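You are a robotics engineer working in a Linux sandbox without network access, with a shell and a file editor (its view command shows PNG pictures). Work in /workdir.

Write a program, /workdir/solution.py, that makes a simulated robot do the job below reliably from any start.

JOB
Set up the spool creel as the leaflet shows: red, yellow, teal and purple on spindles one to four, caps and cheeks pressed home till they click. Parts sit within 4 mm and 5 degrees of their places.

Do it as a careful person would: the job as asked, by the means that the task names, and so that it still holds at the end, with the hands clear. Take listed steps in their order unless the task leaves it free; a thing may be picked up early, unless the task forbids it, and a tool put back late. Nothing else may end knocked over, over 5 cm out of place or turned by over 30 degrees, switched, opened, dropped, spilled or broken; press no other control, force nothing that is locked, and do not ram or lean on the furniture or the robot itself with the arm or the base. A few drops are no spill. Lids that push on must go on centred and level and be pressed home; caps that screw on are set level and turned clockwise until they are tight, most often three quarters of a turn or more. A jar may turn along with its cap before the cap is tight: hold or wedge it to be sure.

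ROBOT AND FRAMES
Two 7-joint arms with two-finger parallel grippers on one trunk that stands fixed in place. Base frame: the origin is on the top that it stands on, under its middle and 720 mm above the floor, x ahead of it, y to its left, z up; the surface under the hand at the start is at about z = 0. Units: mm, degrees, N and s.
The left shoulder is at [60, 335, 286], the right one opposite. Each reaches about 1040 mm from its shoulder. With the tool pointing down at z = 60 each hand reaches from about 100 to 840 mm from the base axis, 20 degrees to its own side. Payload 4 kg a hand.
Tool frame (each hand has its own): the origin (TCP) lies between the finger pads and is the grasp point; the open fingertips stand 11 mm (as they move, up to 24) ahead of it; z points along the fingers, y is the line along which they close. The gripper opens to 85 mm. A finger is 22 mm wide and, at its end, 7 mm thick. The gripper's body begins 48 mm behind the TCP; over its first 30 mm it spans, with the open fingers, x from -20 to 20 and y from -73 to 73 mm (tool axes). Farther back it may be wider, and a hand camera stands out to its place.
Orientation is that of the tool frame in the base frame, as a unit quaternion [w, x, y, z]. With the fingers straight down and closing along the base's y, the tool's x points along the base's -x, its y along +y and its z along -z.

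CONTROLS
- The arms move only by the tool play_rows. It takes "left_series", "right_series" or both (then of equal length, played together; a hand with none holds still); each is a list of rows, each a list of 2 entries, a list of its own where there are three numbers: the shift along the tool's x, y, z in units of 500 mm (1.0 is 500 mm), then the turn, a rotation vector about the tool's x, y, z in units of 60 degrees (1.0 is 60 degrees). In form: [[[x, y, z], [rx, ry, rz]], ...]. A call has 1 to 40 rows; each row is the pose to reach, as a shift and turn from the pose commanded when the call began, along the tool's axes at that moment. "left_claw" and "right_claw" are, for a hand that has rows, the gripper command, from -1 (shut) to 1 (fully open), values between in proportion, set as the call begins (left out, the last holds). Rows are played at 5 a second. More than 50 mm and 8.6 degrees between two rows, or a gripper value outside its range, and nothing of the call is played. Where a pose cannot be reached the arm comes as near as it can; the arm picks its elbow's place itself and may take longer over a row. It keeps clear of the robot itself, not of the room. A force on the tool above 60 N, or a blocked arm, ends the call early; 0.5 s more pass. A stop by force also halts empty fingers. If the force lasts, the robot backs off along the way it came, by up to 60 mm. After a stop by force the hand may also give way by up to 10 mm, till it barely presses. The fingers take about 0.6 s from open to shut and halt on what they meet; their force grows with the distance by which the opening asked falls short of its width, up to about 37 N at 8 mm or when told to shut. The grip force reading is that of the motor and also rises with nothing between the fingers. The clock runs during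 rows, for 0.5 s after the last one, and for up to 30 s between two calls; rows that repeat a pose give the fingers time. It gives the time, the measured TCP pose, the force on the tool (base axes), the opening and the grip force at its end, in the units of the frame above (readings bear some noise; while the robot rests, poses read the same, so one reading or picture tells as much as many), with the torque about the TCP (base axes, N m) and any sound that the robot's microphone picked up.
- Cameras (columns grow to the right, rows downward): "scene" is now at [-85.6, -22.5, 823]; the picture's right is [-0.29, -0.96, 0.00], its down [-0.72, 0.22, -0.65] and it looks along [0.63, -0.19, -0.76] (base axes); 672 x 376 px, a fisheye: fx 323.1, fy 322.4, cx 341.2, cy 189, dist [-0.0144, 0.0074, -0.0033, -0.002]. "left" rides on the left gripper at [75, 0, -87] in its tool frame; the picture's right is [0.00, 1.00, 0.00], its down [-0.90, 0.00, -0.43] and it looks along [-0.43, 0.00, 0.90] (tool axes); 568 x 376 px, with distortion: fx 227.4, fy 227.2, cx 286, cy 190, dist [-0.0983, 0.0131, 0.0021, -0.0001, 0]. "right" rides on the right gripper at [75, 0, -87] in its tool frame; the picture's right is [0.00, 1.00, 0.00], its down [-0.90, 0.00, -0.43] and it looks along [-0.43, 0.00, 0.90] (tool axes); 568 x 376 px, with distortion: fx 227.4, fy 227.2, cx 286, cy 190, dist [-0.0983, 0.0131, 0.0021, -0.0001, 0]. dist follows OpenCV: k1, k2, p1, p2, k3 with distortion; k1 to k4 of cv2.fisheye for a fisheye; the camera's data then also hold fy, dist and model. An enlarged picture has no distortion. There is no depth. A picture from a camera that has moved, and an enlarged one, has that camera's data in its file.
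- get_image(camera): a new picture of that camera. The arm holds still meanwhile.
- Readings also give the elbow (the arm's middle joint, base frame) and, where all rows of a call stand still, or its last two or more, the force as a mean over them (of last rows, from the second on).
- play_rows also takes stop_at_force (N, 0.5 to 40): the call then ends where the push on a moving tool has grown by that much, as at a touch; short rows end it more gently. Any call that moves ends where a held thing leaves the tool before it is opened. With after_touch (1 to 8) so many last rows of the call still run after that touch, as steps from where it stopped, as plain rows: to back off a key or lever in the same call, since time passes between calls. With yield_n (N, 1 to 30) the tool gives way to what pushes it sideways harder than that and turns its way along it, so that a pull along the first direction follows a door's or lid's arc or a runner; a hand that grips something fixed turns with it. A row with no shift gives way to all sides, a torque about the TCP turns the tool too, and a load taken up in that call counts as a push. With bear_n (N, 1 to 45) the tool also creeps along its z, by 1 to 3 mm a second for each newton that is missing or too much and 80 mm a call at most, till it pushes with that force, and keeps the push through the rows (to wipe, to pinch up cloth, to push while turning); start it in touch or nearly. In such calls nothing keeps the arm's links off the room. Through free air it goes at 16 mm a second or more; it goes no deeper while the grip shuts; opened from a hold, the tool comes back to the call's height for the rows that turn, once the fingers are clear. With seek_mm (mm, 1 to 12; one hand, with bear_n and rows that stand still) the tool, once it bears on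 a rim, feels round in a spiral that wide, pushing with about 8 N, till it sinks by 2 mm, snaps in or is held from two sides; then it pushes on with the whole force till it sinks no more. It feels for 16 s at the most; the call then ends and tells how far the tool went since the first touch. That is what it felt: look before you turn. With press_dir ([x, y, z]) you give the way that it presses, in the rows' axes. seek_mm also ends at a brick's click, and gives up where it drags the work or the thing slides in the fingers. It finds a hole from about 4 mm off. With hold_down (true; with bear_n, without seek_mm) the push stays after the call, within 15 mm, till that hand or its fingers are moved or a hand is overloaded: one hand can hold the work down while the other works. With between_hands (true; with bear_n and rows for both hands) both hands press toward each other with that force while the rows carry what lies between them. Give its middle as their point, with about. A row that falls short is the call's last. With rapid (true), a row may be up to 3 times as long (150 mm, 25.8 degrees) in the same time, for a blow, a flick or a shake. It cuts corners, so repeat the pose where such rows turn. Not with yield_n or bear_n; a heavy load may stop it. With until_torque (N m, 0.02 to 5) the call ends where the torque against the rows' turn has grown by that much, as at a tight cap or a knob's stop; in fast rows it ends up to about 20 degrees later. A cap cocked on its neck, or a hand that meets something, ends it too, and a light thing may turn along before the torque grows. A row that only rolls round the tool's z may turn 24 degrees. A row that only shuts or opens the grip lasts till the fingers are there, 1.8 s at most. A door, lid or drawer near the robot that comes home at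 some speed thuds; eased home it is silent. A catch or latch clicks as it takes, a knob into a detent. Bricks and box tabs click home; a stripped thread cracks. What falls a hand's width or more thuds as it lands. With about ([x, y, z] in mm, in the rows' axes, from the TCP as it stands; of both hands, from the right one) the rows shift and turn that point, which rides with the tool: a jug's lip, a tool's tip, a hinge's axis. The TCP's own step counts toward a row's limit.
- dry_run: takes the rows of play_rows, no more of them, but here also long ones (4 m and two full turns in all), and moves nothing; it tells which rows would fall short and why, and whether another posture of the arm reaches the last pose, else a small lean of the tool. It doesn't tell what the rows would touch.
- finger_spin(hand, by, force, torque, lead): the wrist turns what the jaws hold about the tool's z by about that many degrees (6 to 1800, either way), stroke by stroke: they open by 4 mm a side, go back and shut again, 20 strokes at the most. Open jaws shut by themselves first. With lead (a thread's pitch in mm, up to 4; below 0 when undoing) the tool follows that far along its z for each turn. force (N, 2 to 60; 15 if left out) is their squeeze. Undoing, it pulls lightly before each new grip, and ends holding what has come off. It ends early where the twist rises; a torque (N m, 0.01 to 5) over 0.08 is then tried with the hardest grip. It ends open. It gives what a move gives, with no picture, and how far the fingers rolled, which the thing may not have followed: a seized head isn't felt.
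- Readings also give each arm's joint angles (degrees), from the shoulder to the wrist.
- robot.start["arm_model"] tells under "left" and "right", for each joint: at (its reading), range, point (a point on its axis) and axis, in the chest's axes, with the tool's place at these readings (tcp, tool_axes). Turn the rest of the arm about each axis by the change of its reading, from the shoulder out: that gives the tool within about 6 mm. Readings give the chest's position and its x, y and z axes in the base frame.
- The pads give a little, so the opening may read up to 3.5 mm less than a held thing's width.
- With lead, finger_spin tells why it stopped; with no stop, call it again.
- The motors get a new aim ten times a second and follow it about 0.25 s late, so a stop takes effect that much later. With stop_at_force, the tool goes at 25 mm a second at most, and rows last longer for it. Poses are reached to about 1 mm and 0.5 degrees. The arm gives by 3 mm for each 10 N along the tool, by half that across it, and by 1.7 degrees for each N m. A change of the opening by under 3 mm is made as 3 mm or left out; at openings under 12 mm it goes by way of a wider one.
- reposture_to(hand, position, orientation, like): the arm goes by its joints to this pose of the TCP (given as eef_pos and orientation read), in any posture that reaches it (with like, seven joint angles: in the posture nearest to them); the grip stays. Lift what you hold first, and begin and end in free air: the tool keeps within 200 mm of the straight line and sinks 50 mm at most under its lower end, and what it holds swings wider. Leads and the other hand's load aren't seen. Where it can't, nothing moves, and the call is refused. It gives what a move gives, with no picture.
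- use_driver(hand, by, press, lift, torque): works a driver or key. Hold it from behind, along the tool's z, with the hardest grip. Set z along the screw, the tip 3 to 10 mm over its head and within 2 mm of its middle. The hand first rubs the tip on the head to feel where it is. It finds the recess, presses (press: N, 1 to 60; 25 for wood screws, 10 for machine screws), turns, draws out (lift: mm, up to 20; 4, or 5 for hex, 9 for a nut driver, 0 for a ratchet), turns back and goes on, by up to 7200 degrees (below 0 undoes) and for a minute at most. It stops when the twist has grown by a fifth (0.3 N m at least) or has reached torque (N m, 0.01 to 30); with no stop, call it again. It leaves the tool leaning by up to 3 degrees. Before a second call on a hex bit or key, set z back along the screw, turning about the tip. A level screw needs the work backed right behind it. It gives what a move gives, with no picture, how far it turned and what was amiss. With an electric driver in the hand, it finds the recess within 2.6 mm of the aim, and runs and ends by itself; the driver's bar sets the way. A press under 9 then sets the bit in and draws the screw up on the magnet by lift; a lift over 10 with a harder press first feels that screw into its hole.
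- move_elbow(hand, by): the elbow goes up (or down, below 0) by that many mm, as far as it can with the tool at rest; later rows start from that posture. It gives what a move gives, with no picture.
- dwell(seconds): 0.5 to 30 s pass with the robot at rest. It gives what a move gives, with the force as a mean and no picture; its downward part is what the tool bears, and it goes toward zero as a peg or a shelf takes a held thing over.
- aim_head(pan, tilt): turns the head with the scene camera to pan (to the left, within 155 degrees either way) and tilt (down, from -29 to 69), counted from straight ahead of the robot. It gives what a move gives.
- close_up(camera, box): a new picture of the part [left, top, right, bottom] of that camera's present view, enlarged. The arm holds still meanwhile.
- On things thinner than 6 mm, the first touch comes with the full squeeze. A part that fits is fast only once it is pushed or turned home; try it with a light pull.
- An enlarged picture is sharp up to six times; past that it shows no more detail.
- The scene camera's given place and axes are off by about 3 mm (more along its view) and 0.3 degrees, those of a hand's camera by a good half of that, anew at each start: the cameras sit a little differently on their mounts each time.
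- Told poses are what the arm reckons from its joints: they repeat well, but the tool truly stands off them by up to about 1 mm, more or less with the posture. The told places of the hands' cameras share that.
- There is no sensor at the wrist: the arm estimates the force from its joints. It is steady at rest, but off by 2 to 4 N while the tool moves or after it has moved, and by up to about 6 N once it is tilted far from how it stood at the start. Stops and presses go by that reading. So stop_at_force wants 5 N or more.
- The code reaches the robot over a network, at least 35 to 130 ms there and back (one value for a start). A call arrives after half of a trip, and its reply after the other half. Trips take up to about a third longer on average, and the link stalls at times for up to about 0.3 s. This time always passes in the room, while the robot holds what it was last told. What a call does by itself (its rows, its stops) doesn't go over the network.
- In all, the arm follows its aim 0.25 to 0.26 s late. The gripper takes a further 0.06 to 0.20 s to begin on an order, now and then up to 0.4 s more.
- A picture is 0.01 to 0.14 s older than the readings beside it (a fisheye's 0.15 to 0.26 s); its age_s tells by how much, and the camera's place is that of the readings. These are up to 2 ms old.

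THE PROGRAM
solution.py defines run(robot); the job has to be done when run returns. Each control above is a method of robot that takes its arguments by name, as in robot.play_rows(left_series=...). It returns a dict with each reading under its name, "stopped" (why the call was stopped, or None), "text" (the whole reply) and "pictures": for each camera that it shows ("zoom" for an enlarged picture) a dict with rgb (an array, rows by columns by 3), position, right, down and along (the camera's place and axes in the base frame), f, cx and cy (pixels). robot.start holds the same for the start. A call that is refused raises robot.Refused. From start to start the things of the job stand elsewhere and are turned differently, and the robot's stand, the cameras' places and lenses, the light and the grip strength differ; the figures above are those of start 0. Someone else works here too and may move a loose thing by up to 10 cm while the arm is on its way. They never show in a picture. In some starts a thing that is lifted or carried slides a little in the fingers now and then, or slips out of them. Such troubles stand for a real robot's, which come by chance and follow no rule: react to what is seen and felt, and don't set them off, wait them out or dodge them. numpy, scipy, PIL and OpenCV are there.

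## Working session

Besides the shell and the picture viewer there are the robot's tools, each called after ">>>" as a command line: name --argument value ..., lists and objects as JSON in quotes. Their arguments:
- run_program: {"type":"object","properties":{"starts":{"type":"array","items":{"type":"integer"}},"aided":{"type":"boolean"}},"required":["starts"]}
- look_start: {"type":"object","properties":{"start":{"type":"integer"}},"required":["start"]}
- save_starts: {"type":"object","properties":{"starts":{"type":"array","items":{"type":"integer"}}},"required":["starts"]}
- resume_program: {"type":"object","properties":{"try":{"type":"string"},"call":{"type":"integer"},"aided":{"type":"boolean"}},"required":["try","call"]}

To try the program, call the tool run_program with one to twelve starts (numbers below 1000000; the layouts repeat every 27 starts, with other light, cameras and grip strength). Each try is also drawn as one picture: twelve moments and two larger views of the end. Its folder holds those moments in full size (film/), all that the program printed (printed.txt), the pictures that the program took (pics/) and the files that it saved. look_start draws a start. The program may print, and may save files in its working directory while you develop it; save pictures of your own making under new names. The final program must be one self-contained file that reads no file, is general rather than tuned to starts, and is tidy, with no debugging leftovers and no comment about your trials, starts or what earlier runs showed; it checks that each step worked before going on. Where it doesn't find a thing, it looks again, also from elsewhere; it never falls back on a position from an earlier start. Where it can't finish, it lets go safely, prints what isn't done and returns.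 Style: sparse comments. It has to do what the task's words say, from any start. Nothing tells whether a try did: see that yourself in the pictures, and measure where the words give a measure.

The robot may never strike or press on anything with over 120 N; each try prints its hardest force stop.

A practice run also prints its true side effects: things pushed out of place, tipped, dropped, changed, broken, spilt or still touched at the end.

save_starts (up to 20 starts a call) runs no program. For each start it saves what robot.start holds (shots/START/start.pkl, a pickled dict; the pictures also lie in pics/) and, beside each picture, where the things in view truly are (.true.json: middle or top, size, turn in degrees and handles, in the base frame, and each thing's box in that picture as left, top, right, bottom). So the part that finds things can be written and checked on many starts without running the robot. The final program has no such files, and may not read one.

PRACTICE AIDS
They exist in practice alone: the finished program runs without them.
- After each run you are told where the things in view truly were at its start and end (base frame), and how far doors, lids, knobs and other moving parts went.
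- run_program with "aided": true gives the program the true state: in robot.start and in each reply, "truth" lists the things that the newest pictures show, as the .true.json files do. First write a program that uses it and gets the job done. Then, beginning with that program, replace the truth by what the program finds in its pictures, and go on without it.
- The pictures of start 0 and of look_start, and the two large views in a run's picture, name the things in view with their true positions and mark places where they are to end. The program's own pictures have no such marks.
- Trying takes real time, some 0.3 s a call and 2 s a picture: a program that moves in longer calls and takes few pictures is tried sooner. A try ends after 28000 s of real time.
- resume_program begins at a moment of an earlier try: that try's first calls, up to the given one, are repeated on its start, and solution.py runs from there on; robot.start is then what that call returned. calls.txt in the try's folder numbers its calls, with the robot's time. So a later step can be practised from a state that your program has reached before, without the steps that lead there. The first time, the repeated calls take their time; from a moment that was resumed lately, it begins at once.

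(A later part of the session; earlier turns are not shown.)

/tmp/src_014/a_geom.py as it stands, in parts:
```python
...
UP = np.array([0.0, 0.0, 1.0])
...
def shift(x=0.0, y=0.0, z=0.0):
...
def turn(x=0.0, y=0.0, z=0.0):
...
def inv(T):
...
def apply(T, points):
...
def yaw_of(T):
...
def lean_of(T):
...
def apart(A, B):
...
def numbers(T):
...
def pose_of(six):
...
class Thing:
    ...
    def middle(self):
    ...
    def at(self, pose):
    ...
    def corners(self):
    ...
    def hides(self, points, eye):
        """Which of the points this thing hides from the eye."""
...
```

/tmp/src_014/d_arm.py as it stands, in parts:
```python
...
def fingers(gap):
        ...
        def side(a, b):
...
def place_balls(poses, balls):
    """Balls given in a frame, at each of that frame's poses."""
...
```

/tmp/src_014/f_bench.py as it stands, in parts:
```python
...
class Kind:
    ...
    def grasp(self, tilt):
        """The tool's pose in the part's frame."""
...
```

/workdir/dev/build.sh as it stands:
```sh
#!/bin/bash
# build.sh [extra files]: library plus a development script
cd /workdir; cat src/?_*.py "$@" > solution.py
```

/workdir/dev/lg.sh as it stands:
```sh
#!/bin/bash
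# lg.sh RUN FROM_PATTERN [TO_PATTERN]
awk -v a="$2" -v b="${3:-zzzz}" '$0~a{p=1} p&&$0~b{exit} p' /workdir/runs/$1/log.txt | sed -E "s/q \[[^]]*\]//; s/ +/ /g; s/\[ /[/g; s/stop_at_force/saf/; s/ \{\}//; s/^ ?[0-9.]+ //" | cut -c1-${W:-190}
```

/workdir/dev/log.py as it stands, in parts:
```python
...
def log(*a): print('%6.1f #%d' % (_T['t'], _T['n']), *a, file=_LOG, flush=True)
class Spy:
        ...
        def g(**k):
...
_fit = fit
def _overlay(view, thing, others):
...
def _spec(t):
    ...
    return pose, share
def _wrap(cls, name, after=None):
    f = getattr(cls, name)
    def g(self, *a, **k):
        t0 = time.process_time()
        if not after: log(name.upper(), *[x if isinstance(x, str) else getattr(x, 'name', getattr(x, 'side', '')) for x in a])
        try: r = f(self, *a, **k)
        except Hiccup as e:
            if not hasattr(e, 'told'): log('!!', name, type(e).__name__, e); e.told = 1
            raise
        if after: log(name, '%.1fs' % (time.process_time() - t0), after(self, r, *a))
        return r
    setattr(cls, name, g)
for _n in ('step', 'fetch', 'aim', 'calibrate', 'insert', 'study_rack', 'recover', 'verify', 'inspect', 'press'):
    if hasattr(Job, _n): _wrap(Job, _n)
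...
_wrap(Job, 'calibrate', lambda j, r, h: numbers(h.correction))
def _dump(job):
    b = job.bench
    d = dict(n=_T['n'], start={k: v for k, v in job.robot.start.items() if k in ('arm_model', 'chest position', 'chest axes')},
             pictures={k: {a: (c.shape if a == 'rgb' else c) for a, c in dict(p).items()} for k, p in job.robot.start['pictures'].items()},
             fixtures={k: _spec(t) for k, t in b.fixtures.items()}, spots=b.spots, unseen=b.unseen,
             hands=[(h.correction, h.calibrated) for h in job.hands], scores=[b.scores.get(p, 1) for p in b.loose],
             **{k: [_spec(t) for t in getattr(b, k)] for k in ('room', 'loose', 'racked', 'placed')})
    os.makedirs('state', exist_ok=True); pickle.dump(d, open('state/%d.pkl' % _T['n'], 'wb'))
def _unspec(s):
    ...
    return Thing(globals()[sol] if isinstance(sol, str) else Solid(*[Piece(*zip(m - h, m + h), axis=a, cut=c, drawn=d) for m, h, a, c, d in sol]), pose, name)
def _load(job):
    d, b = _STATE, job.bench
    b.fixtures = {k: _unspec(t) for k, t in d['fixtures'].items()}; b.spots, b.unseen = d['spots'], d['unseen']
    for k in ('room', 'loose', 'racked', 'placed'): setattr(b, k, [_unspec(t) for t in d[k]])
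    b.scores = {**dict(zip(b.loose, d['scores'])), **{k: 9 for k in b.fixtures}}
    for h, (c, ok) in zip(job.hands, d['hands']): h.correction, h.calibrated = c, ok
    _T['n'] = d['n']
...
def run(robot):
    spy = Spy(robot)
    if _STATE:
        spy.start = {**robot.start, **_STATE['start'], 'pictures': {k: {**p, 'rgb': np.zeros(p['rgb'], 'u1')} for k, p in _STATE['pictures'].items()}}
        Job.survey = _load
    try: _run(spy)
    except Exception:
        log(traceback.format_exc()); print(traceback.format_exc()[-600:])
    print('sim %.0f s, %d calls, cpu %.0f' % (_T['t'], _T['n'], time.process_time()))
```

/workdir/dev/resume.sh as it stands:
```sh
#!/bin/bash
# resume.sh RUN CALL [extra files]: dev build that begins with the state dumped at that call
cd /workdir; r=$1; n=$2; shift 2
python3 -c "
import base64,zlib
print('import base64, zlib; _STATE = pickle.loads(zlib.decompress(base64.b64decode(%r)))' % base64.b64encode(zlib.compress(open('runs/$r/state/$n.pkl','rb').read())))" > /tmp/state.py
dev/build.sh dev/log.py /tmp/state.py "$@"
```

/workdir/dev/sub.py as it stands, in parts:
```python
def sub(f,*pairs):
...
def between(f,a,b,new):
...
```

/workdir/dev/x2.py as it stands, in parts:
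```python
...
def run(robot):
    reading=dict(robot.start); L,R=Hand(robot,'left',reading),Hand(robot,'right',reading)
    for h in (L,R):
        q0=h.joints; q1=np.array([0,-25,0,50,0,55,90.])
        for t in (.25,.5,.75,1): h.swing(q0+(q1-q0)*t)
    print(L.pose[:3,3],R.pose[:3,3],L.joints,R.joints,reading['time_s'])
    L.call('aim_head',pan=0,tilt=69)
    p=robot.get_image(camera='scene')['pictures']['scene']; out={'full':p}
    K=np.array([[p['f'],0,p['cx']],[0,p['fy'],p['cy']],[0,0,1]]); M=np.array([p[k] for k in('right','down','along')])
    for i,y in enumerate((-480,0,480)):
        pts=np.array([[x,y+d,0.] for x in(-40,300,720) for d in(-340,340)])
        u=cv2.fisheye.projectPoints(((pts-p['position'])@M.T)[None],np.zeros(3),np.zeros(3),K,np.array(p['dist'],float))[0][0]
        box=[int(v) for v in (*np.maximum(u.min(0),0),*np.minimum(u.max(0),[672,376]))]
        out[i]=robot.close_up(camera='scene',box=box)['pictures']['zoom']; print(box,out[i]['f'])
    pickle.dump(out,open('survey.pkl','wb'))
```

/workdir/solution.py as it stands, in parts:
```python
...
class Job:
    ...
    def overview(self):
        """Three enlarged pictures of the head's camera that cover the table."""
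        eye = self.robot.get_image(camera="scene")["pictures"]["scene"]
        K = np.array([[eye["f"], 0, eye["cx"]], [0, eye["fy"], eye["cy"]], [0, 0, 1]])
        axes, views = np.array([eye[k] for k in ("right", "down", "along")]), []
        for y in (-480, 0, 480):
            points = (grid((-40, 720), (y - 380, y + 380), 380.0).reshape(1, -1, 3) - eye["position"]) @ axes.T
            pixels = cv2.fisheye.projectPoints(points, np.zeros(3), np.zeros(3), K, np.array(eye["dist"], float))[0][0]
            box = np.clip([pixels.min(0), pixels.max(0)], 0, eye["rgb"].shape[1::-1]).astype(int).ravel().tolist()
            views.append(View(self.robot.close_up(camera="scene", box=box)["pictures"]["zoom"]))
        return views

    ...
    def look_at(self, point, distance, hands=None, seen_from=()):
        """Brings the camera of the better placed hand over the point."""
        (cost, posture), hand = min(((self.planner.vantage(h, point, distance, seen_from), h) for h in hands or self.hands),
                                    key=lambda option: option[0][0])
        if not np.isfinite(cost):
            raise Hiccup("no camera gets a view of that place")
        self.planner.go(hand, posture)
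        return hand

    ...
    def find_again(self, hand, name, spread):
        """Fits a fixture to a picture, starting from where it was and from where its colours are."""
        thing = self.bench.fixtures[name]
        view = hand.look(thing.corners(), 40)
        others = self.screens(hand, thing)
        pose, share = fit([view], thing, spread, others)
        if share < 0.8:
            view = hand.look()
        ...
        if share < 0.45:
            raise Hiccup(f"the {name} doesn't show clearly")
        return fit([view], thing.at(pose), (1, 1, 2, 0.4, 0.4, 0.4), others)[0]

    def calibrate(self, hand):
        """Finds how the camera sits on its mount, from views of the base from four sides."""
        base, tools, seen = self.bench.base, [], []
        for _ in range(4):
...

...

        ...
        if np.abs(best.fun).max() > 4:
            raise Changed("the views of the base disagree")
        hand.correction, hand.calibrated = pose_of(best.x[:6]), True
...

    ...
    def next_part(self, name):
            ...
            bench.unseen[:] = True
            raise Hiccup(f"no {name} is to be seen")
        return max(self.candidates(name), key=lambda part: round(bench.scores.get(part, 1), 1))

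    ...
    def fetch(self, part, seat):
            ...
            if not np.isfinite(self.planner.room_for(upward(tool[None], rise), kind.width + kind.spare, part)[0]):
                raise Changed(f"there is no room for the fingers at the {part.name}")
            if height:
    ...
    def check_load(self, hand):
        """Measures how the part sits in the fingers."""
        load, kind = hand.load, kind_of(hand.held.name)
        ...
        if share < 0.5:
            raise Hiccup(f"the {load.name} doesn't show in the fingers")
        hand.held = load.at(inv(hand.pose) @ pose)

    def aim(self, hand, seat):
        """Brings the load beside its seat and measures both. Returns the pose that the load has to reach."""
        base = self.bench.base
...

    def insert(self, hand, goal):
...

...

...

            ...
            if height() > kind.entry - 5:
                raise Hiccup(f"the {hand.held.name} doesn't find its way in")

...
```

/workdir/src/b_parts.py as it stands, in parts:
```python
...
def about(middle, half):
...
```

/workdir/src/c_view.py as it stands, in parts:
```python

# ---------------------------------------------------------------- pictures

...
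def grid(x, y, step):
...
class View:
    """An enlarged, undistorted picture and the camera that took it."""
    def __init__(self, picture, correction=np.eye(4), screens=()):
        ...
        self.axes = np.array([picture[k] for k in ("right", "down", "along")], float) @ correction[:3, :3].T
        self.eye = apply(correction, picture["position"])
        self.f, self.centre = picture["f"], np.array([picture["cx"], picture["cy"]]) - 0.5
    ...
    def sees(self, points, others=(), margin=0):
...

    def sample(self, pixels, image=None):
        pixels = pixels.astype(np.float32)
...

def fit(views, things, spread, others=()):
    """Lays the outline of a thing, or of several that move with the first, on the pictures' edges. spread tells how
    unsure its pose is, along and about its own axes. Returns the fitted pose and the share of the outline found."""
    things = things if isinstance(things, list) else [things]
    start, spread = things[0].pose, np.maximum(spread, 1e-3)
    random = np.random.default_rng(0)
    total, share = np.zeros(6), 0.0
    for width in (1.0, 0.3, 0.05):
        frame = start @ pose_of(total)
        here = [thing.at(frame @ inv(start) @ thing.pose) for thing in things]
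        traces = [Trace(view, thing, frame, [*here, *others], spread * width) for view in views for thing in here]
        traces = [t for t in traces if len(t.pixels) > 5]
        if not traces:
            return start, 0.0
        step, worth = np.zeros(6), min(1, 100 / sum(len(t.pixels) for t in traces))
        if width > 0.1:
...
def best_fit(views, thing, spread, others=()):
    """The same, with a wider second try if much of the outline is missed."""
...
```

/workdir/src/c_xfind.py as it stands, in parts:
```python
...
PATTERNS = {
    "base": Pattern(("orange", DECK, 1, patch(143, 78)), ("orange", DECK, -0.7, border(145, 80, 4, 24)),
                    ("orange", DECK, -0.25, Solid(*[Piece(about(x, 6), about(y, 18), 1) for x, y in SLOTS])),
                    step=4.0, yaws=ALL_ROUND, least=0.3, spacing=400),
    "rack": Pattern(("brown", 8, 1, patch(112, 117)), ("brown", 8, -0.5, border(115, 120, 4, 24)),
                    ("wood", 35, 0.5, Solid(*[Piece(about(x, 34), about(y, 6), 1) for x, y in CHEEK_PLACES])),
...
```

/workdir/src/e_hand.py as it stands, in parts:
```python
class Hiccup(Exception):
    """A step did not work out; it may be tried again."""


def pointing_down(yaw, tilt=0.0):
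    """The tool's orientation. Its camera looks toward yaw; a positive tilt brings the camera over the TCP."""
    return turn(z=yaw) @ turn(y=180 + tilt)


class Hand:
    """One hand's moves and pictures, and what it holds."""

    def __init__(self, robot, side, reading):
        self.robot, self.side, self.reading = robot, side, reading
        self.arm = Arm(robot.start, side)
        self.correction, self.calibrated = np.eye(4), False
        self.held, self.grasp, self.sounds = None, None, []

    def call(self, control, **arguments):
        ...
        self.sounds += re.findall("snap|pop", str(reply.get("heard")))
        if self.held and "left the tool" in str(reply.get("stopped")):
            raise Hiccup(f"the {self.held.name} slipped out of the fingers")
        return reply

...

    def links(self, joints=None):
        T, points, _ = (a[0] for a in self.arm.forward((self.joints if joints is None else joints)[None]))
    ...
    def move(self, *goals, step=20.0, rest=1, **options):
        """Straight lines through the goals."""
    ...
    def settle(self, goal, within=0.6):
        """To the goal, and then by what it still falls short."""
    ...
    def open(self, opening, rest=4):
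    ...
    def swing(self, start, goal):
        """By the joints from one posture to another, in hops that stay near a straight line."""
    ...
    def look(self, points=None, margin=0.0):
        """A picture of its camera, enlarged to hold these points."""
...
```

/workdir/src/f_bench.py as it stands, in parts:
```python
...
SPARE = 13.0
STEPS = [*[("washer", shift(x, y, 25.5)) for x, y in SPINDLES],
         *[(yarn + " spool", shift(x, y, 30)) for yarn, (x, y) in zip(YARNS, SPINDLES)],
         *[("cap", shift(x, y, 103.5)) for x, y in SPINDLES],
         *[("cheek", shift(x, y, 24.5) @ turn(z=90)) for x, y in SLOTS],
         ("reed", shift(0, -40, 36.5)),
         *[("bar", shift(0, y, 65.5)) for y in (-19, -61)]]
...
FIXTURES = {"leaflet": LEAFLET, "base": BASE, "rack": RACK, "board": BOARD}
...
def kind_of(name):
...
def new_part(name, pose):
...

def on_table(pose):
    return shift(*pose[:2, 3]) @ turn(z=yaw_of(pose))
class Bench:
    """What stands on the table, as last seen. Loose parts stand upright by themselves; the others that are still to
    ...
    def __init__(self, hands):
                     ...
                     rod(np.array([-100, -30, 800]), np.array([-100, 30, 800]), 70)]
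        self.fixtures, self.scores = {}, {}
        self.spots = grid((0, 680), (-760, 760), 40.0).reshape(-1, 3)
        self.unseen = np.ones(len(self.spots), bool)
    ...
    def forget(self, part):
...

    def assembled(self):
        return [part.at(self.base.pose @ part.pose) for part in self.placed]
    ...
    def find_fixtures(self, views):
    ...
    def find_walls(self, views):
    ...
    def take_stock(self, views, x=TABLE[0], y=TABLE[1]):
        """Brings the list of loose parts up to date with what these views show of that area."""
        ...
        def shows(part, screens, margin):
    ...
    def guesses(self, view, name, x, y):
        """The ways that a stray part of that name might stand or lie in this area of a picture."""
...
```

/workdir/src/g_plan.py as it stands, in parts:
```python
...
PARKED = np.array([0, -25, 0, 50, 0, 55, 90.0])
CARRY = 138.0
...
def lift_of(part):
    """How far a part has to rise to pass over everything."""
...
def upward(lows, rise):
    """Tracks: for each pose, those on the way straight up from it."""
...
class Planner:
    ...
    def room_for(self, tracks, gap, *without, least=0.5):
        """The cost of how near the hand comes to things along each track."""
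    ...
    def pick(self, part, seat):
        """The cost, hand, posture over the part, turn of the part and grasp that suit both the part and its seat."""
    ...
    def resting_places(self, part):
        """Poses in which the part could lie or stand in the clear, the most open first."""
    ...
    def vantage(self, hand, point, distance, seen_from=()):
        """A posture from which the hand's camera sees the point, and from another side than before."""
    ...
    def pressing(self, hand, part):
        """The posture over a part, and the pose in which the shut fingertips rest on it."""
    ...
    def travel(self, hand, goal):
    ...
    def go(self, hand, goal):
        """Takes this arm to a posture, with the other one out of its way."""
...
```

```bash
cd /workdir && ls runs | tail -20 && ls runs/014_start3 && W=170 dev/lg.sh 014_start3 "STEP bar" | head -70
```

```text
009_start12
009_start13
009_start14
009_start16
009_start17
009_start18
009_start19
009_start3
009_start7
010_start0
011_start0
011_start11
011_start3
012_start3
013_start3
014_start1
014_start2
014_start3
014_start4
015_start2
calls.txt
film
film.png
fits
log.txt
pics
printed.txt
solution.py
state
#414 STEP bar 
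#414 FETCH bar 
#414 pick 0.2s ('left', [70.0, 46.0, 0.0, 62.0, 0.0, 70.0, 96.0], 'spin', 0, 'tilt', 0)
#415 repo r swing 0 [557.6 -44. 567.6] F [-0.1 2.2 -0.7] gap 13.9 0.0 
#416 repo r swing 0 [320. -328.4 1005.9] F [2.2 2.8 -3.1] gap 13.9 0.1 
#417 repo l swing 0 [555.9 -17.9 624.3] F [-2.6 -1.6 0.3] gap 26.1 0.2 
#418 repo l swing 0 [270.7 -237.8 163.6] F [-1.2 -1.3 0.8] gap 26.1 0.0 
#419 play l fetch 1 {'left_claw': -0.45} [270.6 -237.9 164.5] F [-0.8 -1.3 0.6] gap 22.8 0.1 
#420 fit 124 fetch bar share 0.80 moved [-0.15 0.45 -0.98 0. 0.16 -0.15] at [272.24 -237.4 26.24] 13.8 err [1.24 0.6 5.24]
#421 play l fetch 8 [272.4 -237.2 70.3] F [-0.9 -1.2 0.2] gap 22.8 0.0 
#422 fit 125 fetch bar share 0.93 moved [1.3 -0.07 -0.08 0. -0.08 -0.09] at [273.51 -237.15 26.17] 13.7 err [2.51 0.85 5.17]
#423 play l fetch 4 {'saf': 9} [273.2 -237.1 44.4] F [-2.5 -1.7 -0.3] gap 22.8 0.0 
#424 play l fetch 2 {'left_claw': -1.0} [273.3 -237.2 44.5] F [-2.6 -1.9 0.4] gap 9.2 27.0 
#425 play l fetch 3 {'saf': 20} [273. -236.9 69. ] F [-2.7 -1.7 -1.9] gap 9.2 26.6 
#426 play l fetch 6 [274. -237. 163.4] F [-1.1 -1.3 1.2] gap 9.2 26.7 
#426 AIM left 
#427 repo l travel 0 [296.3 129.3 163.7] F [-2.5 -0.6 0. ] gap 9.2 27.4 
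#428 fit 126 check_load bar share 0.95 moved [-3.14 0.44 -2.75 0. -3.05 -0.09] at [295.89 126.32 142.6 ] 90.4 err [-1.11 0.32 2.6 ]
#429 fit 127 find_again base share 0.97 moved [-0.22 -0.33 -0.11 -0.06 0.08 -0.35] at [336.41 93.09 0.02] -89.7 err [-1.53 -0.99 -0.18]
#429 fit 128 find_again base share 0.97 moved [-0.02 0. -0.02 -0.16 0.06 -0. ] at [336.42 93.11 0. ] -89.7 err [-1.37 -1.03 -0.2 ]
#429 INSERT left 
#430 play l insert 6 [318.5 97.9 115.8] F [-0.5 -2.1 -1.1] gap 9.2 26.3 
#431 play l settle 3 [317.5 96.3 112.6] F [-1. -0.7 0.7] gap 0.0 21.6 STOP stopped in row 3 (left hand): the held thing left the tool; the commanded pose is now the measu
#432 play l settle 3 [317.4 97.3 112.7] F [-0.7 -0.8 1.5] gap 0.0 21.8 
#433 play l insert 3 {'saf': 8} [318.3 97.6 94.9] F [2. -1.5 2.7] gap 0.0 17.2 STOP
#434 play l let_go 3 {'left_claw': -0.71} [319.4 97.5 95.2] F [4.3 -1. 2. ] gap 12.5 0.1 
#435 play l rise 5 [318.1 97.1 162.4] F [-1.8 -2.5 0.3] gap 12.9 0.0 
#435 VERIFY left bar 
#436 fit 129 verify bar share 0.91 moved [-1.29 0.46 -0.23 -0. 0.9 0.32] at [317.87 94.32 65.27] -89.4 err [-1.13 0.32 -0.73]
#436 STEP bar 
#436 FETCH bar 
#436 pick 0.2s ('left', [64.0, 58.0, 0.0, 40.0, -11.0, 84.0, 103.0], 'spin', 0, 'tilt', 12)
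#437 repo l travel 0 [288. -290.4 166.6] F [-0.7 -0.4 1. ] gap 12.9 0.1 
#438 play l fetch 1 {'left_claw': -0.45} [288.1 -290.2 166.4] F [-0.7 -0.6 0.8] gap 24.1 0.0 
#439 fit 130 fetch bar share 0.90 moved [0.61 0.27 -0.14 0. -0.02 -0.22] at [286.26 -290.76 27.73] 13.7 err [2.26 0.24 6.73]
#440 play l fetch 8 [289.7 -289.5 74.1] F [0. -1.5 0.7] gap 24.1 0.1 
#441 fit 131 fetch bar share 0.92 moved [1.11 -0.3 -0.06 0. -0.03 -0.06] at [287.41 -290.79 27.69] 13.7 err [3.41 0.21 6.69]
#442 play l fetch 4 {'saf': 9} [291.6 -289.8 46.7] F [-1.4 -1.2 1.8] gap 24.1 0.0 
#443 play l fetch 2 {'left_claw': -1.0} [291.9 -290.8 50.8] F [-1.4 -2. 0.9] gap 0.0 22.0 STOP stopped in row 2 (left hand): the held thing left the tool; the commanded p
#443 !! fetch Hiccup the fingers did not shut on the bar
#443 RECOVER
#444 play l rise 7 [291.6 -290.7 163.7] F [0.5 -0.2 -1.6] gap 0.0 22.1 
#445 take_stock 0.1s cap0.28@94,-350,0 cap0.23@34,28,0 cap0.27@263,210,0 cap0.37@282,227,0 cap0.47@265,81,0
#445 FETCH bar 
#445 pick 0.3s ('left', [64.0, 58.0, 0.0, 39.0, -11.0, 85.0, 103.0], 'spin', 0, 'tilt', 12)
#446 repo l travel 0 [290.1 -290.1 165.6] F [-1.1 -1.1 -1. ] gap 0.0 22.2 
#447 play l fetch 1 {'left_claw': -0.45} [289.8 -290.3 166.2] F [-2.2 -1.8 -0.9] gap 24.1 0.0 
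#448 fit 132 fetch bar share 0.90 moved [-1.27 -1.82 -0.08 0. -0.06 0.06] at [286.61 -292.86 27.62] 13.7 err [1.61 0.14 6.62]
#449 play l fetch 8 [290.3 -291.6 74. ] F [-1.1 -1.3 0.4] gap 24.1 0.1 
#450 fit 133 fetch bar share 0.94 moved [1.09 0.03 -0.06 0. -0.04 -0.12] at [287.66 -292.57 27.57] 13.6 err [2.66 0.43 6.57]
#451 play l fetch 4 {'saf': 9} [292. -291.4 46.8] F [0.1 0.3 2.1] gap 24.1 0.1 
#452 play l fetch 2 {'left_claw': -1.0} [292.5 -292.4 51. ] F [0.1 -0.9 3.1] gap 0.0 21.6 STOP stopped in row 2 (left hand): the held thing left the tool; the commanded p
#452 !! fetch Hiccup the fingers did not shut on the bar
#452 RECOVER
#453 play l rise 7 [292.4 -292.5 162.9] F [-0.5 -0.8 -0.1] gap 0.0 21.2 
#454 take_stock 0.1s cap0.24@95,-348,0 cap0.23@34,28,0 cap0.27@263,210,0 cap0.37@282,227,0 cap0.47@265,81,0
#454 FETCH bar 
#454 pick 0.2s ('left', [64.0, 58.0, 0.0, 39.0, -11.0, 85.0, 103.0], 'spin', 0, 'tilt', 12)
#455 repo l travel 0 [290.4 -291.6 166.1] F [-0.8 -1.1 -0.3] gap 0.0 21.9 
#456 play l fetch 1 {'left_claw': -0.45} [290.4 -291.6 166.1] F [-0.7 -1.1 -0.2] gap 24.1 0.0 
#457 fit 134 fetch bar share 0.89 moved [-1.13 -0.41 -0.23 0. -0.01 -0.07] at [286.67 -293.24 27.33] 13.5 err [1.67 0.76 6.33]
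#458 play l fetch 8 [290.1 -291.9 73.5] F [1. 0.5 -1.7] gap 24.1 0.1 
#459 fit 135 fetch bar share 0.95 moved [1.41 -0.11 -0.05 0. -0.11 -0.06] at [288.06 -293.01 27.29] 13.5 err [3.06 0.99 6.29]
#460 play l fetch 4 {'saf': 9} [291.9 -291.8 47.2] F [0.7 -2.5 -0.8] gap 24.1 0.1 
#461 play l fetch 2 {'left_claw': -1.0} [292.3 -292.7 50.8] F [-0.1 -1.2 4.5] gap 0.0 21.9 
#461 !! fetch Hiccup the fingers did not shut on the bar
#461 RECOVER
#462 play l rise 7 [293. -292.2 160. ] F [0.8 -1.3 -0.9] gap 0.0 21.6 
#463 take_stock 0.1s cap0.24@95,-348,0 cap0.23@34,28,0 cap0.27@263,210,0 cap0.37@282,227,0 cap0.47@265,81,0
#463 FETCH bar 
```

View /workdir/start0/pics/000_scene.png

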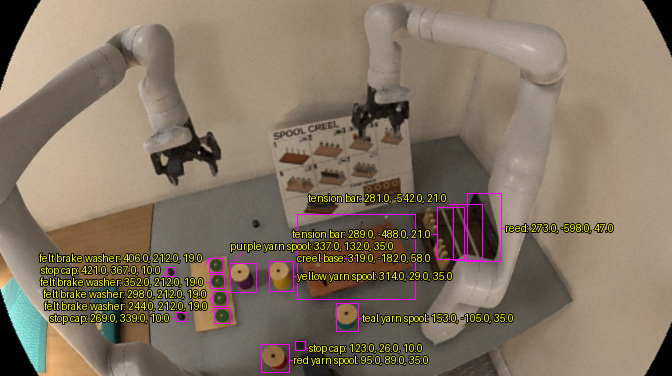

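```bash
cd /workdir && cat > /tmp/ed.py <<'EOF'
from sub import *
sub('src/e_hand.py',
'''    """A step did not work out; it may be tried again."""
''','''    """A step did not work out; it may be tried again."""


class Awkward(Hiccup):
    """The part in the fingers has to be set down and taken anew."""


class Lost(Hiccup):
    """A part is not where it was taken to be."""

    def __init__(self, part, how):
        super().__init__(f"the {part.name} {how}")
        self.part = part
''',
'''    def __init__(self, robot, side, reading):
        self.robot, self.side, self.reading = robot, side, reading''',
'''    def __init__(self, robot, side, reading, sounds):
        self.robot, self.side, self.reading, self.sounds = robot, side, reading, sounds''',
'''self.held, self.grasp, self.sounds = None, None, []''','''self.held, self.grasp = None, None''',
'''        if self.held and "left the tool" in str(reply.get("stopped")):
            raise Hiccup(f"the {self.held.name} slipped out of the fingers")
''','''        if self.held and ("left the tool" in str(reply.get("stopped")) or self.gap < self.grasp.width / 2 - 1):
            load, self.held = self.load, None
            raise Lost(load, "slipped out of the fingers")
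''')
sub('src/c_view.py',
'''    def sample(self''','''    def shows(self, thing, others):
        """The share of a thing that nothing else hides."""
        return self.sees(apply(thing.pose, thing.solid.balls[:, :3]), others, 3).mean()

    def sample(self''')
sub('src/f_bench.py',
'''def on_table(pose):''','''def misplacement(part, seat):
    """How far a part is from lying in that seat, whichever way round."""
    kind = kind_of(part.name)
    axis = 1 - np.array(kind.free[3:])
    marks = part.at(np.eye(4)).corners() * (axis if axis.any() else 1)
    return min(np.linalg.norm(apply(part.pose @ T, marks) - apply(seat, marks), axis=1).max() for T in kind.turns)


def on_table(pose):''',
'''    def assembled(self):''','''    def remaining(self):
        return [(name, seat) for name, seat in STEPS if not any(apart(part.pose, seat) < 1 for part in self.placed)]

    def named(self, name):
        return [part for part in self.parts if part.name == name]

    def assembled(self):''',
'''        self.fixtures, self.scores = {}, {}
''','''        self.fixtures, self.scores, self.rack_studied = {}, {}, False
''')
EOF
PYTHONPATH=dev python3 /tmp/ed.py
cat > src/h_job.py <<'EOF'


# ---------------------------------------------------------------- looking for things

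class Lookout:
    def __init__(self, robot, bench, planner):
        self.robot, self.bench, self.planner, self.hands = robot, bench, planner, bench.hands
        self.vantages = []

    def overview(self):
        """Three enlarged pictures of the head's camera that cover the table."""
        eye = self.robot.get_image(camera="scene")["pictures"]["scene"]
        K = np.array([[eye["f"], 0, eye["cx"]], [0, eye["fy"], eye["cy"]], [0, 0, 1]])
        axes, views = np.array([eye[k] for k in ("right", "down", "along")]), []
        for y in (-480, 0, 480):
            points = (grid((-40, 720), (y - 380, y + 380), 380.0).reshape(1, -1, 3) - eye["position"]) @ axes.T
            pixels = cv2.fisheye.projectPoints(points, np.zeros(3), np.zeros(3), K, np.array(eye["dist"], float))[0][0]
            box = np.clip([pixels.min(0), pixels.max(0)], 0, eye["rgb"].shape[1::-1]).astype(int).ravel().tolist()
            views.append(View(self.robot.close_up(camera="scene", box=box)["pictures"]["zoom"]))
        return views

    def survey(self):
        for hand in self.hands:
            hand.swing(hand.joints, PARKED)
        self.hands[0].call("aim_head", pan=0, tilt=69)
        views = self.overview()
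        self.bench.find_fixtures(views)
        self.bench.find_walls(views)
        self.bench.take_stock(views)
        self.search(lambda: len(self.bench.fixtures) == len(FIXTURES))

    def look_at(self, point, distance, hands=None, seen_from=()):
        """Brings the camera of the better placed hand over the point."""
        options = [(*self.planner.vantage(hand, point, distance, seen_from), hand) for hand in hands or self.hands]
        cost, posture, hand = min(options, key=lambda option: option[0])
        if not np.isfinite(cost):
            raise Hiccup("no camera gets a view of that place")
        self.planner.go(hand, posture)
        return hand

    def search(self, found, name=None, near=None):
        """Looks over what hasn't been seen of the table until found() holds, also for a fallen part of that name."""
        bench = self.bench
        near = bench.spots.mean(0) if near is None else near
        while not found() and bench.unseen.any():
            spots = bench.spots[bench.unseen]
            crowd = np.linalg.norm(spots[:, None] - spots, axis=2) < 150
            chosen = crowd[(np.minimum(crowd.sum(1), 20) / (200 + np.linalg.norm(spots - near, axis=1))).argmax()]
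            bench.unseen[np.flatnonzero(bench.unseen)[chosen]] = False
            point = spots[chosen].mean(0)
            try:
                hand = self.look_at(point, 400, None, [T for p, T in self.vantages if np.linalg.norm(p - point) < 120])
            except Hiccup:
                continue
            self.vantages.append((point, hand.pose))
            if len(bench.fixtures) < len(FIXTURES):
                bench.find_fixtures([hand.look()])
            view, area = self.scan(hand, point, 200)
            if name and not found():
                self.find_fallen(hand, view, name, area)

    def scan(self, hand, point, reach):
        area = about(point[0], reach), about(point[1], reach)
        view = hand.look(grid(*area, reach).reshape(-1, 3))
        self.bench.take_stock([view], *area)
        return view, area

    def find_fallen(self, hand, view, name, area):
        """Tries each way that the part might lie, and confirms the best from another side."""
        things, spread = self.bench.things(), np.multiply((5, 5, 3, 5, 5, 5), kind_of(name).free)

        def is_new(part):
            return all(t.solid is not part.solid or np.linalg.norm(t.middle - part.middle) > 13 for t in things)

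        parts = [new_part(name, guess) for guess in self.bench.guesses(view, name, *area)]
        fits = [fit([view], part, spread, things) for part in parts if is_new(part) and view.shows(part, things) > 0.4]
        for pose, share in sorted(fits, key=lambda result: -result[1])[:2]:
            part = new_part(name, pose)
            if share > 0.6 and is_new(part):
                self.bench.fallen.append(part)
                self.look_at(part.middle, 200 + part.solid.radius, [hand], [hand.pose])
                second = hand.look(part.corners(), 25)
                part.pose, share = fit([view, second], part, spread, things)
                if share > 0.7 and fit([second], part, spread / 5, things)[1] > 0.65:
                    return
                self.bench.forget(part)

    def hunt(self, lost):
        """Looks for a part around the place where it was last known."""
        bench = self.bench
        bench.forget(lost)
        bench.unseen |= np.linalg.norm(bench.spots[:, :2] - lost.middle[:2], axis=1) < 260
        known = len(bench.named(lost.name))
        self.search(lambda: len(bench.named(lost.name)) > known, lost.name, lost.middle)

    def find_again(self, hand, name, spread, company=()):
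        """Fits a fixture, with the parts in its company, to a picture: where it was, or else where its colours are."""
        thing = self.bench.fixtures[name]
        view = hand.look(thing.corners(), 40)

        def fitted(pose, spread):
            thing.pose = pose
            mounted = [part for part in self.bench.assembled() if part.name in company]
            others = [t for t in self.bench.things(thing) if t.name not in company]
            return fit([view], [thing, *mounted], spread, others + [hand.load] * bool(hand.held) if hand.held else others)

        before = on_table(thing.pose)
        pose, share = fitted(before, spread)
        if share < 0.8:
            view = hand.look()
            for _, guess in PATTERNS[name].search([view], about(before[0, 3], 130), about(before[1, 3], 130)):
                other = fitted(guess, (8, 8, 1, 0.1, 0.1, 3))
                if other[1] > share + 0.1:
                    pose, share = other
        thing.pose = on_table(pose) if share > 0.45 else before
        if share <= 0.45:
            raise Hiccup(f"the {name} doesn't show clearly")
        return pose, view

    def calibrate(self, hand):
        """Finds how the camera sits on its mount, from views of the base from four sides."""
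        base, tools, seen = self.bench.base, [], []
        for _ in range(4):
            self.look_at(base.middle, 290, [hand], tools)
            tools.append(hand.pose)
            pose, view = self.find_again(hand, "base", (6, 6, 2, 0.3, 0.3, 2))
            seen.append(fit([view], base.at(pose), (1, 1, 2, 0.4, 0.4, 0.4), self.bench.things(base))[0])

        def misfit(x):
            X, B = pose_of(x[:6]), shift(*x[6:9]) @ turn(z=x[9]) @ shift(z=50)
            errors = [numbers(inv(B) @ W @ X @ inv(W) @ S @ shift(z=50)) / np.repeat([0.5, 0.1], 3)
                      for W, S in zip(tools, seen)]
            return np.r_[np.ravel(errors), x[:6] / np.repeat([2, 0.25], 3), x[8] / 0.7]

        best = least_squares(misfit, np.r_[np.zeros(6), base.pose[:3, 3], yaw_of(base.pose)])
        if np.abs(best.fun).max() > 4:
            raise Hiccup("the views of the base disagree")
        hand.correction, hand.calibrated = pose_of(best.x[:6]), True
        base.pose = shift(*best.x[6:8]) @ turn(z=best.x[9])

    def study_rack(self):
        rack = self.bench.fixtures["rack"]
        hand = self.look_at(rack.middle, 330, [h for h in self.hands if h.calibrated])
        places = [inv(rack.pose) @ part.pose for part in self.bench.racked]
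        self.find_again(hand, "rack", (7, 7, 0.5, 0.1, 0.1, 3))
        for part, place in zip(self.bench.racked, places):
            part.pose = rack.pose @ place
        self.bench.rack_studied = True

    def next_part(self, name):
        """The part of that name to take next: one that has fallen, or else the one seen best."""
        bench = self.bench
        if not bench.rack_studied and any(part.name == name for part in bench.racked):
            self.study_rack()
        self.search(lambda: bench.named(name), name, bench.base.middle)
        if not bench.named(name):
            bench.unseen[:] = True
            raise Hiccup(f"no {name} is to be seen")
        return max(bench.named(name), key=lambda part: round(bench.scores.get(part, 1), 1))

    def sight(self, hand, part):
        """Looks over the place of a loose part, and returns the part as it now stands."""
        if part not in self.bench.loose:
            return part
        known = len(self.bench.named(part.name))
        self.scan(hand, part.middle, 130)
        for there in self.bench.named(part.name):
            if apart(there.pose, part.pose) < 22:
                return there
        if len(self.bench.named(part.name)) < known:
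            raise Lost(part, "is gone")
        raise Hiccup(f"the {part.name} has been moved")

    def check_load(self, hand):
        """Measures how the part sits in the fingers."""
        load, kind = hand.load, kind_of(hand.held.name)
        slide, swivel = ((2.5, 0.4, 1), (0.4, 0.7, 0.4)) if kind.long else ((2.5, 0.4, 2.5), (0.4, 3, 0.4))
        axes = np.abs(hand.held.pose[:3, :3].T)
        pose, share = best_fit([hand.look(load.corners(), 12)], load, np.r_[axes @ slide, axes @ swivel] * kind.free)
        if share < 0.5:
            raise Awkward(f"the {load.name} doesn't show in the fingers")
        hand.held = load.at(inv(hand.pose) @ pose)

    def examine(self, hand, part, others=()):
        """Measures a part that has been let go; a long or half hidden one from two sides."""
        kind, things = kind_of(part.name), [*self.bench.things(part), *others]
        views = [hand.look(part.corners(), 15)]
        spread = np.multiply((1.5, 1.5, 3, 2, 2, 1), kind.free)
        pose, share = best_fit(views, part, spread, things)
        if kind.long or share < 0.75 or misplacement(part, pose) > SEATED or views[0].shows(part, things) < 0.3:
            self.look_at(part.middle, 200 + part.solid.radius / 2, [hand], [hand.pose])
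            pose, share = best_fit([*views, hand.look(part.corners(), 15)], part, spread, things)
        if share < 0.6:
            raise Lost(part, "is not where it was let go")
        part.pose = pose


# ---------------------------------------------------------------- the job

SEATED = 3.0
TRIES = 10


class Job:
    def __init__(self, robot):
        reading, self.sounds = dict(robot.start), []
        self.hands = [Hand(robot, side, reading, self.sounds) for side in ("left", "right")]
        self.bench = Bench(self.hands)
        self.planner = Planner(self.bench)
        self.lookout = Lookout(robot, self.bench, self.planner)

    @property
    def holder(self):
        return next((hand for hand in self.hands if hand.held), None)

    def fetch(self, part, cost, hand, posture, spin, grasp):
        """Takes up a part, as planned."""
        bench, kind = self.bench, kind_of(part.name)
        if not hand.calibrated:
            self.lookout.calibrate(hand)
        self.planner.go(hand, posture)
        hand.open(grasp.width + SPARE, rest=1)
        part, views = self.lookout.sight(hand, part), []
        spread = np.multiply((3, 3, 1, 0, 0, 0) if part in bench.loose else (3, 1.5, 0.7, 1.5, 0.2, 1)
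                             if part in bench.racked else (2, 2, 2, 2, 2, 2), kind.free)
        for near in (False, True):
            views.append(hand.look(part.corners(), 10))
            pose, share = fit(views, part, spread, bench.things(part))
            if share < 0.6 and (near or views[0].shows(part, bench.things(part)) > 0.3):
                raise Lost(part, "doesn't show clearly")
            part.pose = pose
            tool = part.pose @ spin @ grasp.pose
            if not np.isfinite(self.planner.room_for(upward(tool[None], lift_of(part)), grasp.width + SPARE, part)[0]):
                raise Hiccup(f"there is no room for the fingers at the {part.name}")
            over = shift(z=hand.pose[2, 3] - tool[2, 3]) @ tool
            if near:
                hand.move(over, tool, stop_at_force=9)
            else:
                hand.move(over, shift(z=part.corners()[:, 2].max() + 12 - hand.lowest(tool)) @ tool, rest=2)
        if apart(hand.pose, tool) > 2.5:
            raise Lost(part, "or something else is in the fingers' way")
        hand.open(0, rest=2)
        held = inv(hand.pose) @ part.pose @ spin
        held[1, 3] = 0
        if abs(hand.gap - grasp.width + 1) > 4 or hand.move(shift(z=15) @ tool, stop_at_force=20)["stopped"]:
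            hand.open(grasp.width + SPARE)
            raise Lost(part, "doesn't come with the fingers")
        bench.forget(part)
        hand.held, hand.grasp = part.at(held), grasp
        hand.move(shift(z=max(lift_of(part), 15)) @ tool)

    def aim(self, hand, seat):
        """Brings the load beside its seat and measures both. Returns the pose that the load has to reach."""
        base, kind = self.bench.base, kind_of(hand.held.name)
        for _ in range(4):
            posture, goal = self.planner.place(hand, base.pose @ seat)
            planned, goal = goal @ inv(hand.held.pose), inv(base.pose) @ goal
            self.planner.go(hand, posture)
            self.lookout.check_load(hand)
            pose, _ = self.lookout.find_again(hand, "base", (4, 4, 0.7, 0.1, 0.1, 1), ["cheek"] * kind.long)
            if np.all(np.abs(numbers(inv(planned) @ pose @ goal @ inv(hand.held.pose))) < 8):
                break
        pose = shift(z=pose[2, 3]) @ on_table(pose)
        if not kind.long:
            mouth = apply(pose @ seat, [(x, y, kind.entry - d) for x in (-22, 22) for y in (-22, 22) for d in (0, 20)])
            pose = fit([hand.look(mouth)], base.at(pose), (0.5, 0.5, 0.2, 0, 0, 0), [*self.bench.things(base), hand.load])[0]
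        return pose @ goal

    def insert(self, hand, goal):
        kind, let_go = kind_of(hand.held.name), hand.grasp.let_go

        def tool(height):
            return shift(z=height) @ goal @ inv(hand.held.pose)

        def height():
            return hand.load.pose[2, 3] - goal[2, 3]

        hand.move(tool(height()), tool(kind.entry + 8))
        hand.settle(tool(kind.entry + 5))
        for _ in range(3):
            hand.move(shift(z=(let_go or -3) - height()) @ hand.pose, stop_at_force=8)
            if height() < let_go + 4:
                return
            hand.move(hand.pose, rest=3, bear_n=8, seek_mm=4, press_dir=(-UP @ hand.pose[:3, :3]).tolist())
        if height() > let_go + 4:
            raise Hiccup(f"the {hand.held.name} doesn't find its way in")

    def let_go(self, hand):
        part, hand.held = hand.load, None
        self.bench.fallen.append(part)
        hand.open(hand.grasp.width + kind_of(part.name).slack, rest=3)
        self.rise(hand)
        return part

    def rise(self, hand):
        by = CARRY - hand.lowest(hand.pose)
        if by > 2:
            hand.move(shift(z=by) @ hand.pose)

    def press(self, hand, part):
        """Presses a part from above with the shut fingertips, until it clicks."""
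        hand.open(0, rest=1)
        posture, tool = self.planner.pressing(hand, part)
        self.planner.go(hand, posture)
        hand.move(shift(z=10) @ tool)
        hand.move(shift(z=-8) @ tool, stop_at_force=8)
        for force in (30, 45):
            if self.sounds[-1:] != ["snap"]:
                hand.move(hand.pose, rest=7, bear_n=force, press_dir=(-UP @ tool[:3, :3]).tolist())
        hand.move(shift(z=12) @ tool)
        hand.open(50, rest=1)
        self.rise(hand)

    def set_aside(self, hand, rests):
        """Sets the load down on the first of these resting places that the arm can reach, or else right below."""
        for rest in rests:
            try:
                posture, goal = self.planner.place(hand, rest)
            except Awkward:
                continue
            self.planner.go(hand, posture)
            tool = goal @ inv(hand.held.pose)
            hand.move(shift(z=hand.pose[2, 3] - tool[2, 3]) @ tool, shift(z=45) @ tool)
            break
        hand.move(shift(z=-5 - hand.lowest(hand.pose)) @ hand.pose, stop_at_force=7)
        self.lookout.examine(hand, self.let_go(hand))

    def take(self, part, seat):
        """Fetches a part in a grasp that suits its seat. If there is none, it lays the part where there is one."""
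        plan = self.planner.pick(part, seat)
        if np.isfinite(plan[0]):
            return self.fetch(part, *plan)
        for rest in self.planner.resting_places(part):
            plan = self.planner.pick(part, rest)
            if np.isfinite(plan[0]) and np.isfinite(self.planner.pick(part.at(rest), seat)[0]):
                self.fetch(part, *plan)
                self.lookout.check_load(self.holder)
                self.set_aside(self.holder, [rest])
                raise Hiccup(f"the {part.name} had to be laid another way")
        raise Lost(part, "lies where the fingers can't take it")

    def attempt(self, name, seat):
        bench, kind = self.bench, kind_of(name)
        if not self.holder:
            part = self.lookout.next_part(name)
            if misplacement(part, bench.base.pose @ seat) > SEATED + 3 * kind.clicks:
                self.take(part, bench.base.pose @ seat)
        hand = self.holder
        if hand:
            self.insert(hand, self.aim(hand, seat))
            part = self.let_go(hand)
            part.pose = bench.base.pose @ seat
        else:
            hand = self.lookout.look_at(part.middle, 250)
        if kind.clicks and self.sounds[-1:] != ["snap"]:
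            self.press(hand, part.at(bench.base.pose @ seat))
            if self.sounds[-1:] != ["snap"]:
                self.lookout.examine(hand, part)
                raise Hiccup(f"the {name} doesn't click")
        self.lookout.examine(hand, part)
        if misplacement(part, bench.base.pose @ seat) > SEATED:
            raise Hiccup(f"the {name} doesn't sit in its place")
        bench.forget(part)
        bench.placed.append(part.at(seat))

    def recover(self, trouble):
        self.planner.shunned += self.planner.tried
        for hand in self.hands:
            self.rise(hand)
        if isinstance(trouble, Awkward) and self.holder:
            self.set_aside(self.holder, self.planner.resting_places(self.holder.load))
        if isinstance(trouble, Lost):
            self.lookout.hunt(trouble.part)

    def step(self, name, seat):
        self.sounds.clear()
        self.planner.shunned.clear()
        trouble = None
        for _ in range(TRIES):
            try:
                if trouble:
                    self.recover(trouble)
                return self.attempt(name, seat)
            except Hiccup as hiccup:
                trouble = hiccup
        raise trouble

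    def withdraw(self):
        """Sets down whatever is still held, and takes both hands clear."""
        for hand in self.hands:
            try:
                self.rise(hand)
                if hand.held:
                    self.set_aside(hand, self.planner.resting_places(hand.load))
                self.planner.travel(hand, PARKED)
            except Hiccup as hiccup:
                print(f"The {hand.side} hand stays where it is: {hiccup}.")


def run(robot):
    job = Job(robot)
    try:
        job.lookout.survey()
        while job.bench.remaining():
            job.step(*job.bench.remaining()[0])
    except Hiccup as hiccup:
        print(f"Stopped: {hiccup}.")
    job.withdraw()
    missing = [name for name, _ in job.bench.remaining()]
    print("Not done: " + ", ".join(missing) + "." if missing else "The creel is set up.")
EOF
cat > /tmp/ed.py <<'EOF'
from sub import *
sub('src/h_job.py','others + [hand.load] * bool(hand.held) if hand.held else others','[*others, hand.load] if hand.held else others')
sub('src/e_hand.py','''    def links(self''','''    def lowest(self, pose):
        """The height of the lowest point of the hand and its load, with the tool at that pose."""
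        balls = place_balls(pose, self.balls())
        return (balls[:, 2] - balls[:, 3]).min()

    def links(self''')
between('dev/log.py','def fit(views, thing','def _wrap','''def fit(views, things, spread, others=()):
    pose, share = _fit(views, things, spread, others)
    who = sys._getframe(1).f_code.co_name
    if who == 'best_fit': who = sys._getframe(2).f_code.co_name + '*'
    thing, *more = things if isinstance(things, list) else [things]
    if who != 'take_stock' and not (who == '<listcomp>' and share < 0.55):
        _T['fit'] += 1; k = _T['fit']
        tr = _T['truth']; tr = tr.get('things', tr) if isinstance(tr, dict) else tr
        mid = thing.at(pose).middle; c = [t for t in tr if all(w in t['name'] for w in thing.name.split())]
        e = min([mid - t['centre'] for t in c], key=np.linalg.norm) if c else ''
        log('  fit', k, who, thing.name, 'share %.2f' % share, 'moved', numbers(inv(thing.pose) @ pose), 'at', pose[:3, 3], '%.1f' % yaw_of(pose), 'err', e)
        cv2.imwrite('fits/%03d.jpg' % k, _overlay(views[-1], thing.at(pose), others), [1, 88])
        pickle.dump(dict(views=[dict(rgb=cv2.imencode('.jpg', v.rgb, [1, 97])[1], axes=v.axes, eye=v.eye, f=v.f, centre=v.centre, size=v.size, screens=[_spec(t) for t in v.screens]) for v in views], thing=_spec(thing), more=[_spec(t) for t in more], spread=spread, others=[_spec(t) for t in others]), open('fits/%03d.pkl' % k, 'wb'))
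    return pose, share
''')
between('dev/log.py','for _n in (','def _dump','''for _n in ('step', 'take', 'fetch', 'aim', 'insert', 'recover', 'press', 'set_aside', 'inspect', 'withdraw'):
    if hasattr(Job, _n): _wrap(Job, _n)
for _n in ('calibrate', 'study_rack', 'hunt', 'examine', 'find_fallen'): _wrap(Lookout, _n)
_wrap(Bench, 'take_stock', lambda b, r, *a: ' '.join('%s%.2f@%d,%d,%d' % (p.name[:3], b.scores.get(p, 0), *p.pose[:3, 3]) for p in b.loose))
_wrap(Planner, 'pick', lambda p, r, *a: (round(r[0], 1), r[1].side, r[2].round().tolist(), 'spin', round(yaw_of(r[3])), 'tilt', round(180 - lean_of(r[4].pose)), 'w', r[4].width) if len(r) > 1 else 'none')
_wrap(Lookout, 'calibrate', lambda j, r, h: numbers(h.correction))
_wrap(Job, 'insert', lambda j, r, h, g: 'height %.1f' % (h.load.pose[2, 3] - g[2, 3]))
_wrap(Job, 'attempt', lambda j, r, *a: 'ok')
_wrap(Lookout, 'examine', lambda j, r, h, p: 'off %.1f %s' % (min(misplacement(p, j.bench.base.pose @ s) for n, s in STEPS if n == p.name), p.name))
''')
sub('dev/log.py',"spots=b.spots, unseen=b.unseen,","spots=b.spots, unseen=b.unseen, studied=b.rack_studied,",
"for k in ('room', 'loose', 'racked', 'placed')})","for k in ('room', 'loose', 'racked', 'fallen', 'placed')})",
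"for k in ('room', 'loose', 'racked', 'placed'): setattr(b, k, [_unspec(t) for t in d[k]])","for k in ('room', 'loose', 'racked', 'fallen', 'placed'): setattr(b, k, [_unspec(t) for t in d.get(k, ())])\n    b.rack_studied = d.get('studied', False)",
"Job.survey = _load","Lookout.survey = _load",
"def _load(job):\n    d, b = _STATE, job.bench","def _load(job):\n    d, b = _STATE, job.bench")
EOF
PYTHONPATH=dev python3 /tmp/ed.py; dev/resume.sh 014_start3 414 && python3 -c "import solution" ; rm -f log.txt; ls runs/014_start1/state
```

```text
119.pkl
146.pkl
168.pkl
192.pkl
212.pkl
241.pkl
271.pkl
304.pkl
331.pkl
364.pkl
390.pkl
40.pkl
414.pkl
432.pkl
75.pkl
9.pkl
95.pkl
```

>>> resume_program --try "014_start3" --call 414 --aided true

```text
start 3: the program ran to its end; ended at 694 s after 0 calls; force stops 0; side effects: none; picture: runs/016_start3/film.png
truly, at the start (base frame, mm): creel base middle [338.0, 94.0, 58.0], turned -90.0 degrees; felt brake washer middle [244.0, 462.0, 19.0], turned -90.0 degrees; red yarn spool middle [179.0, 242.0, 35.0], turned 104.0 degrees; felt brake washer middle [298.0, 462.0, 19.0], turned -90.0 degrees; yellow yarn spool middle [264.0, 338.0, 35.0], turned 65.0 degrees; felt brake washer middle [352.0, 462.0, 19.0], turned -90.0 degrees; teal yarn spool middle [171.0, 117.0, 35.0], turned -57.0 degrees; felt brake washer middle [406.0, 462.0, 19.0], turned -90.0 degrees; purple yarn spool middle [262.0, 611.0, 35.0], turned -137.0 degrees; tension bar middle [271.0, -238.0, 21.0], turned -76.0 degrees; tension bar middle [284.0, -291.0, 21.0], turned -76.0 degrees; reed middle [297.0, -345.0, 47.0], turned 14.0 degrees; stop cap middle [338.0, 300.0, 10.0], turned -146.0 degrees; stop cap middle [369.0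, 369.0, 10.0], turned -12.0 degrees; stop cap middle [362.0, 609.0, 10.0], turned -31.0 degrees; stop cap middle [586.0, 420.0, 10.0], turned 137.0 degrees
truly, at the end (base frame, mm): creel base middle [338.0, 94.0, 58.0], turned -90.0 degrees; felt brake washer middle [384.0, 129.0, 28.0], turned -163.0 degrees; red yarn spool middle [385.0, 200.0, 65.0], turned 60.0 degrees; felt brake washer middle [386.0, -11.0, 28.0], turned 148.0 degrees; yellow yarn spool middle [385.0, 130.0, 65.0], turned 95.0 degrees; felt brake washer middle [385.0, 58.0, 28.0], turned 156.0 degrees; teal yarn spool middle [384.0, 59.0, 65.0], turned -103.0 degrees; felt brake washer middle [384.0, 200.0, 28.0], turned -58.0 degrees; purple yarn spool middle [385.0, -11.0, 65.0], turned 118.0 degrees; tension bar middle [271.0, -238.0, 21.0], turned -76.0 degrees; tension bar middle [284.0, -291.0, 21.0], turned -76.0 degrees; reed middle [298.0, 92.0, 68.0], turned 90.0 degrees; stop cap middle [386.0, -11.0, 113.0], turned 154.0 degrees; stop cap middle [385.0, 59.0, 113.0], turned -41.0 degrees; stop cap middle [385.0, 129.0, 113.0], turned -30.0 degrees; stop cap middle [384.0, 199.0, 113.0], turned 78.0 degrees
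t recent call last):
  File "solution.py", line 1680, in run
    try: _run(spy)
         ~~~~^^^^^
  File "solution.py", line 1571, in run
    job.step(*job.bench.remaining()[0])
    ~~~~~~~~^^^^^^^^^^^^^^^^^^^^^^^^^^^
  File "solution.py", line 1671, in _step2
    _dump(self); return _step(self, *a)
    ~~~~~^^^^^^
  File "solution.py", line 1652, in _dump
    d = dict(n=_T['n'], start={k: v for k, v in job.robot.start.items() if k in ('arm_model', 'chest position', 'chest axes')},
                                                ^^^^^^^^^
AttributeError: 'Job' object has no attribute 'robot'

sim 0 s, 414 calls, cpu 1
```

```bash
cd /workdir && sed -i 's/job\.robot\.start/job.lookout.robot.start/g' dev/log.py && dev/resume.sh 014_start3 414 && python3 -c "import solution"; rm -f log.txt; grep -c "lookout.robot" solution.py
```

```text
2
```

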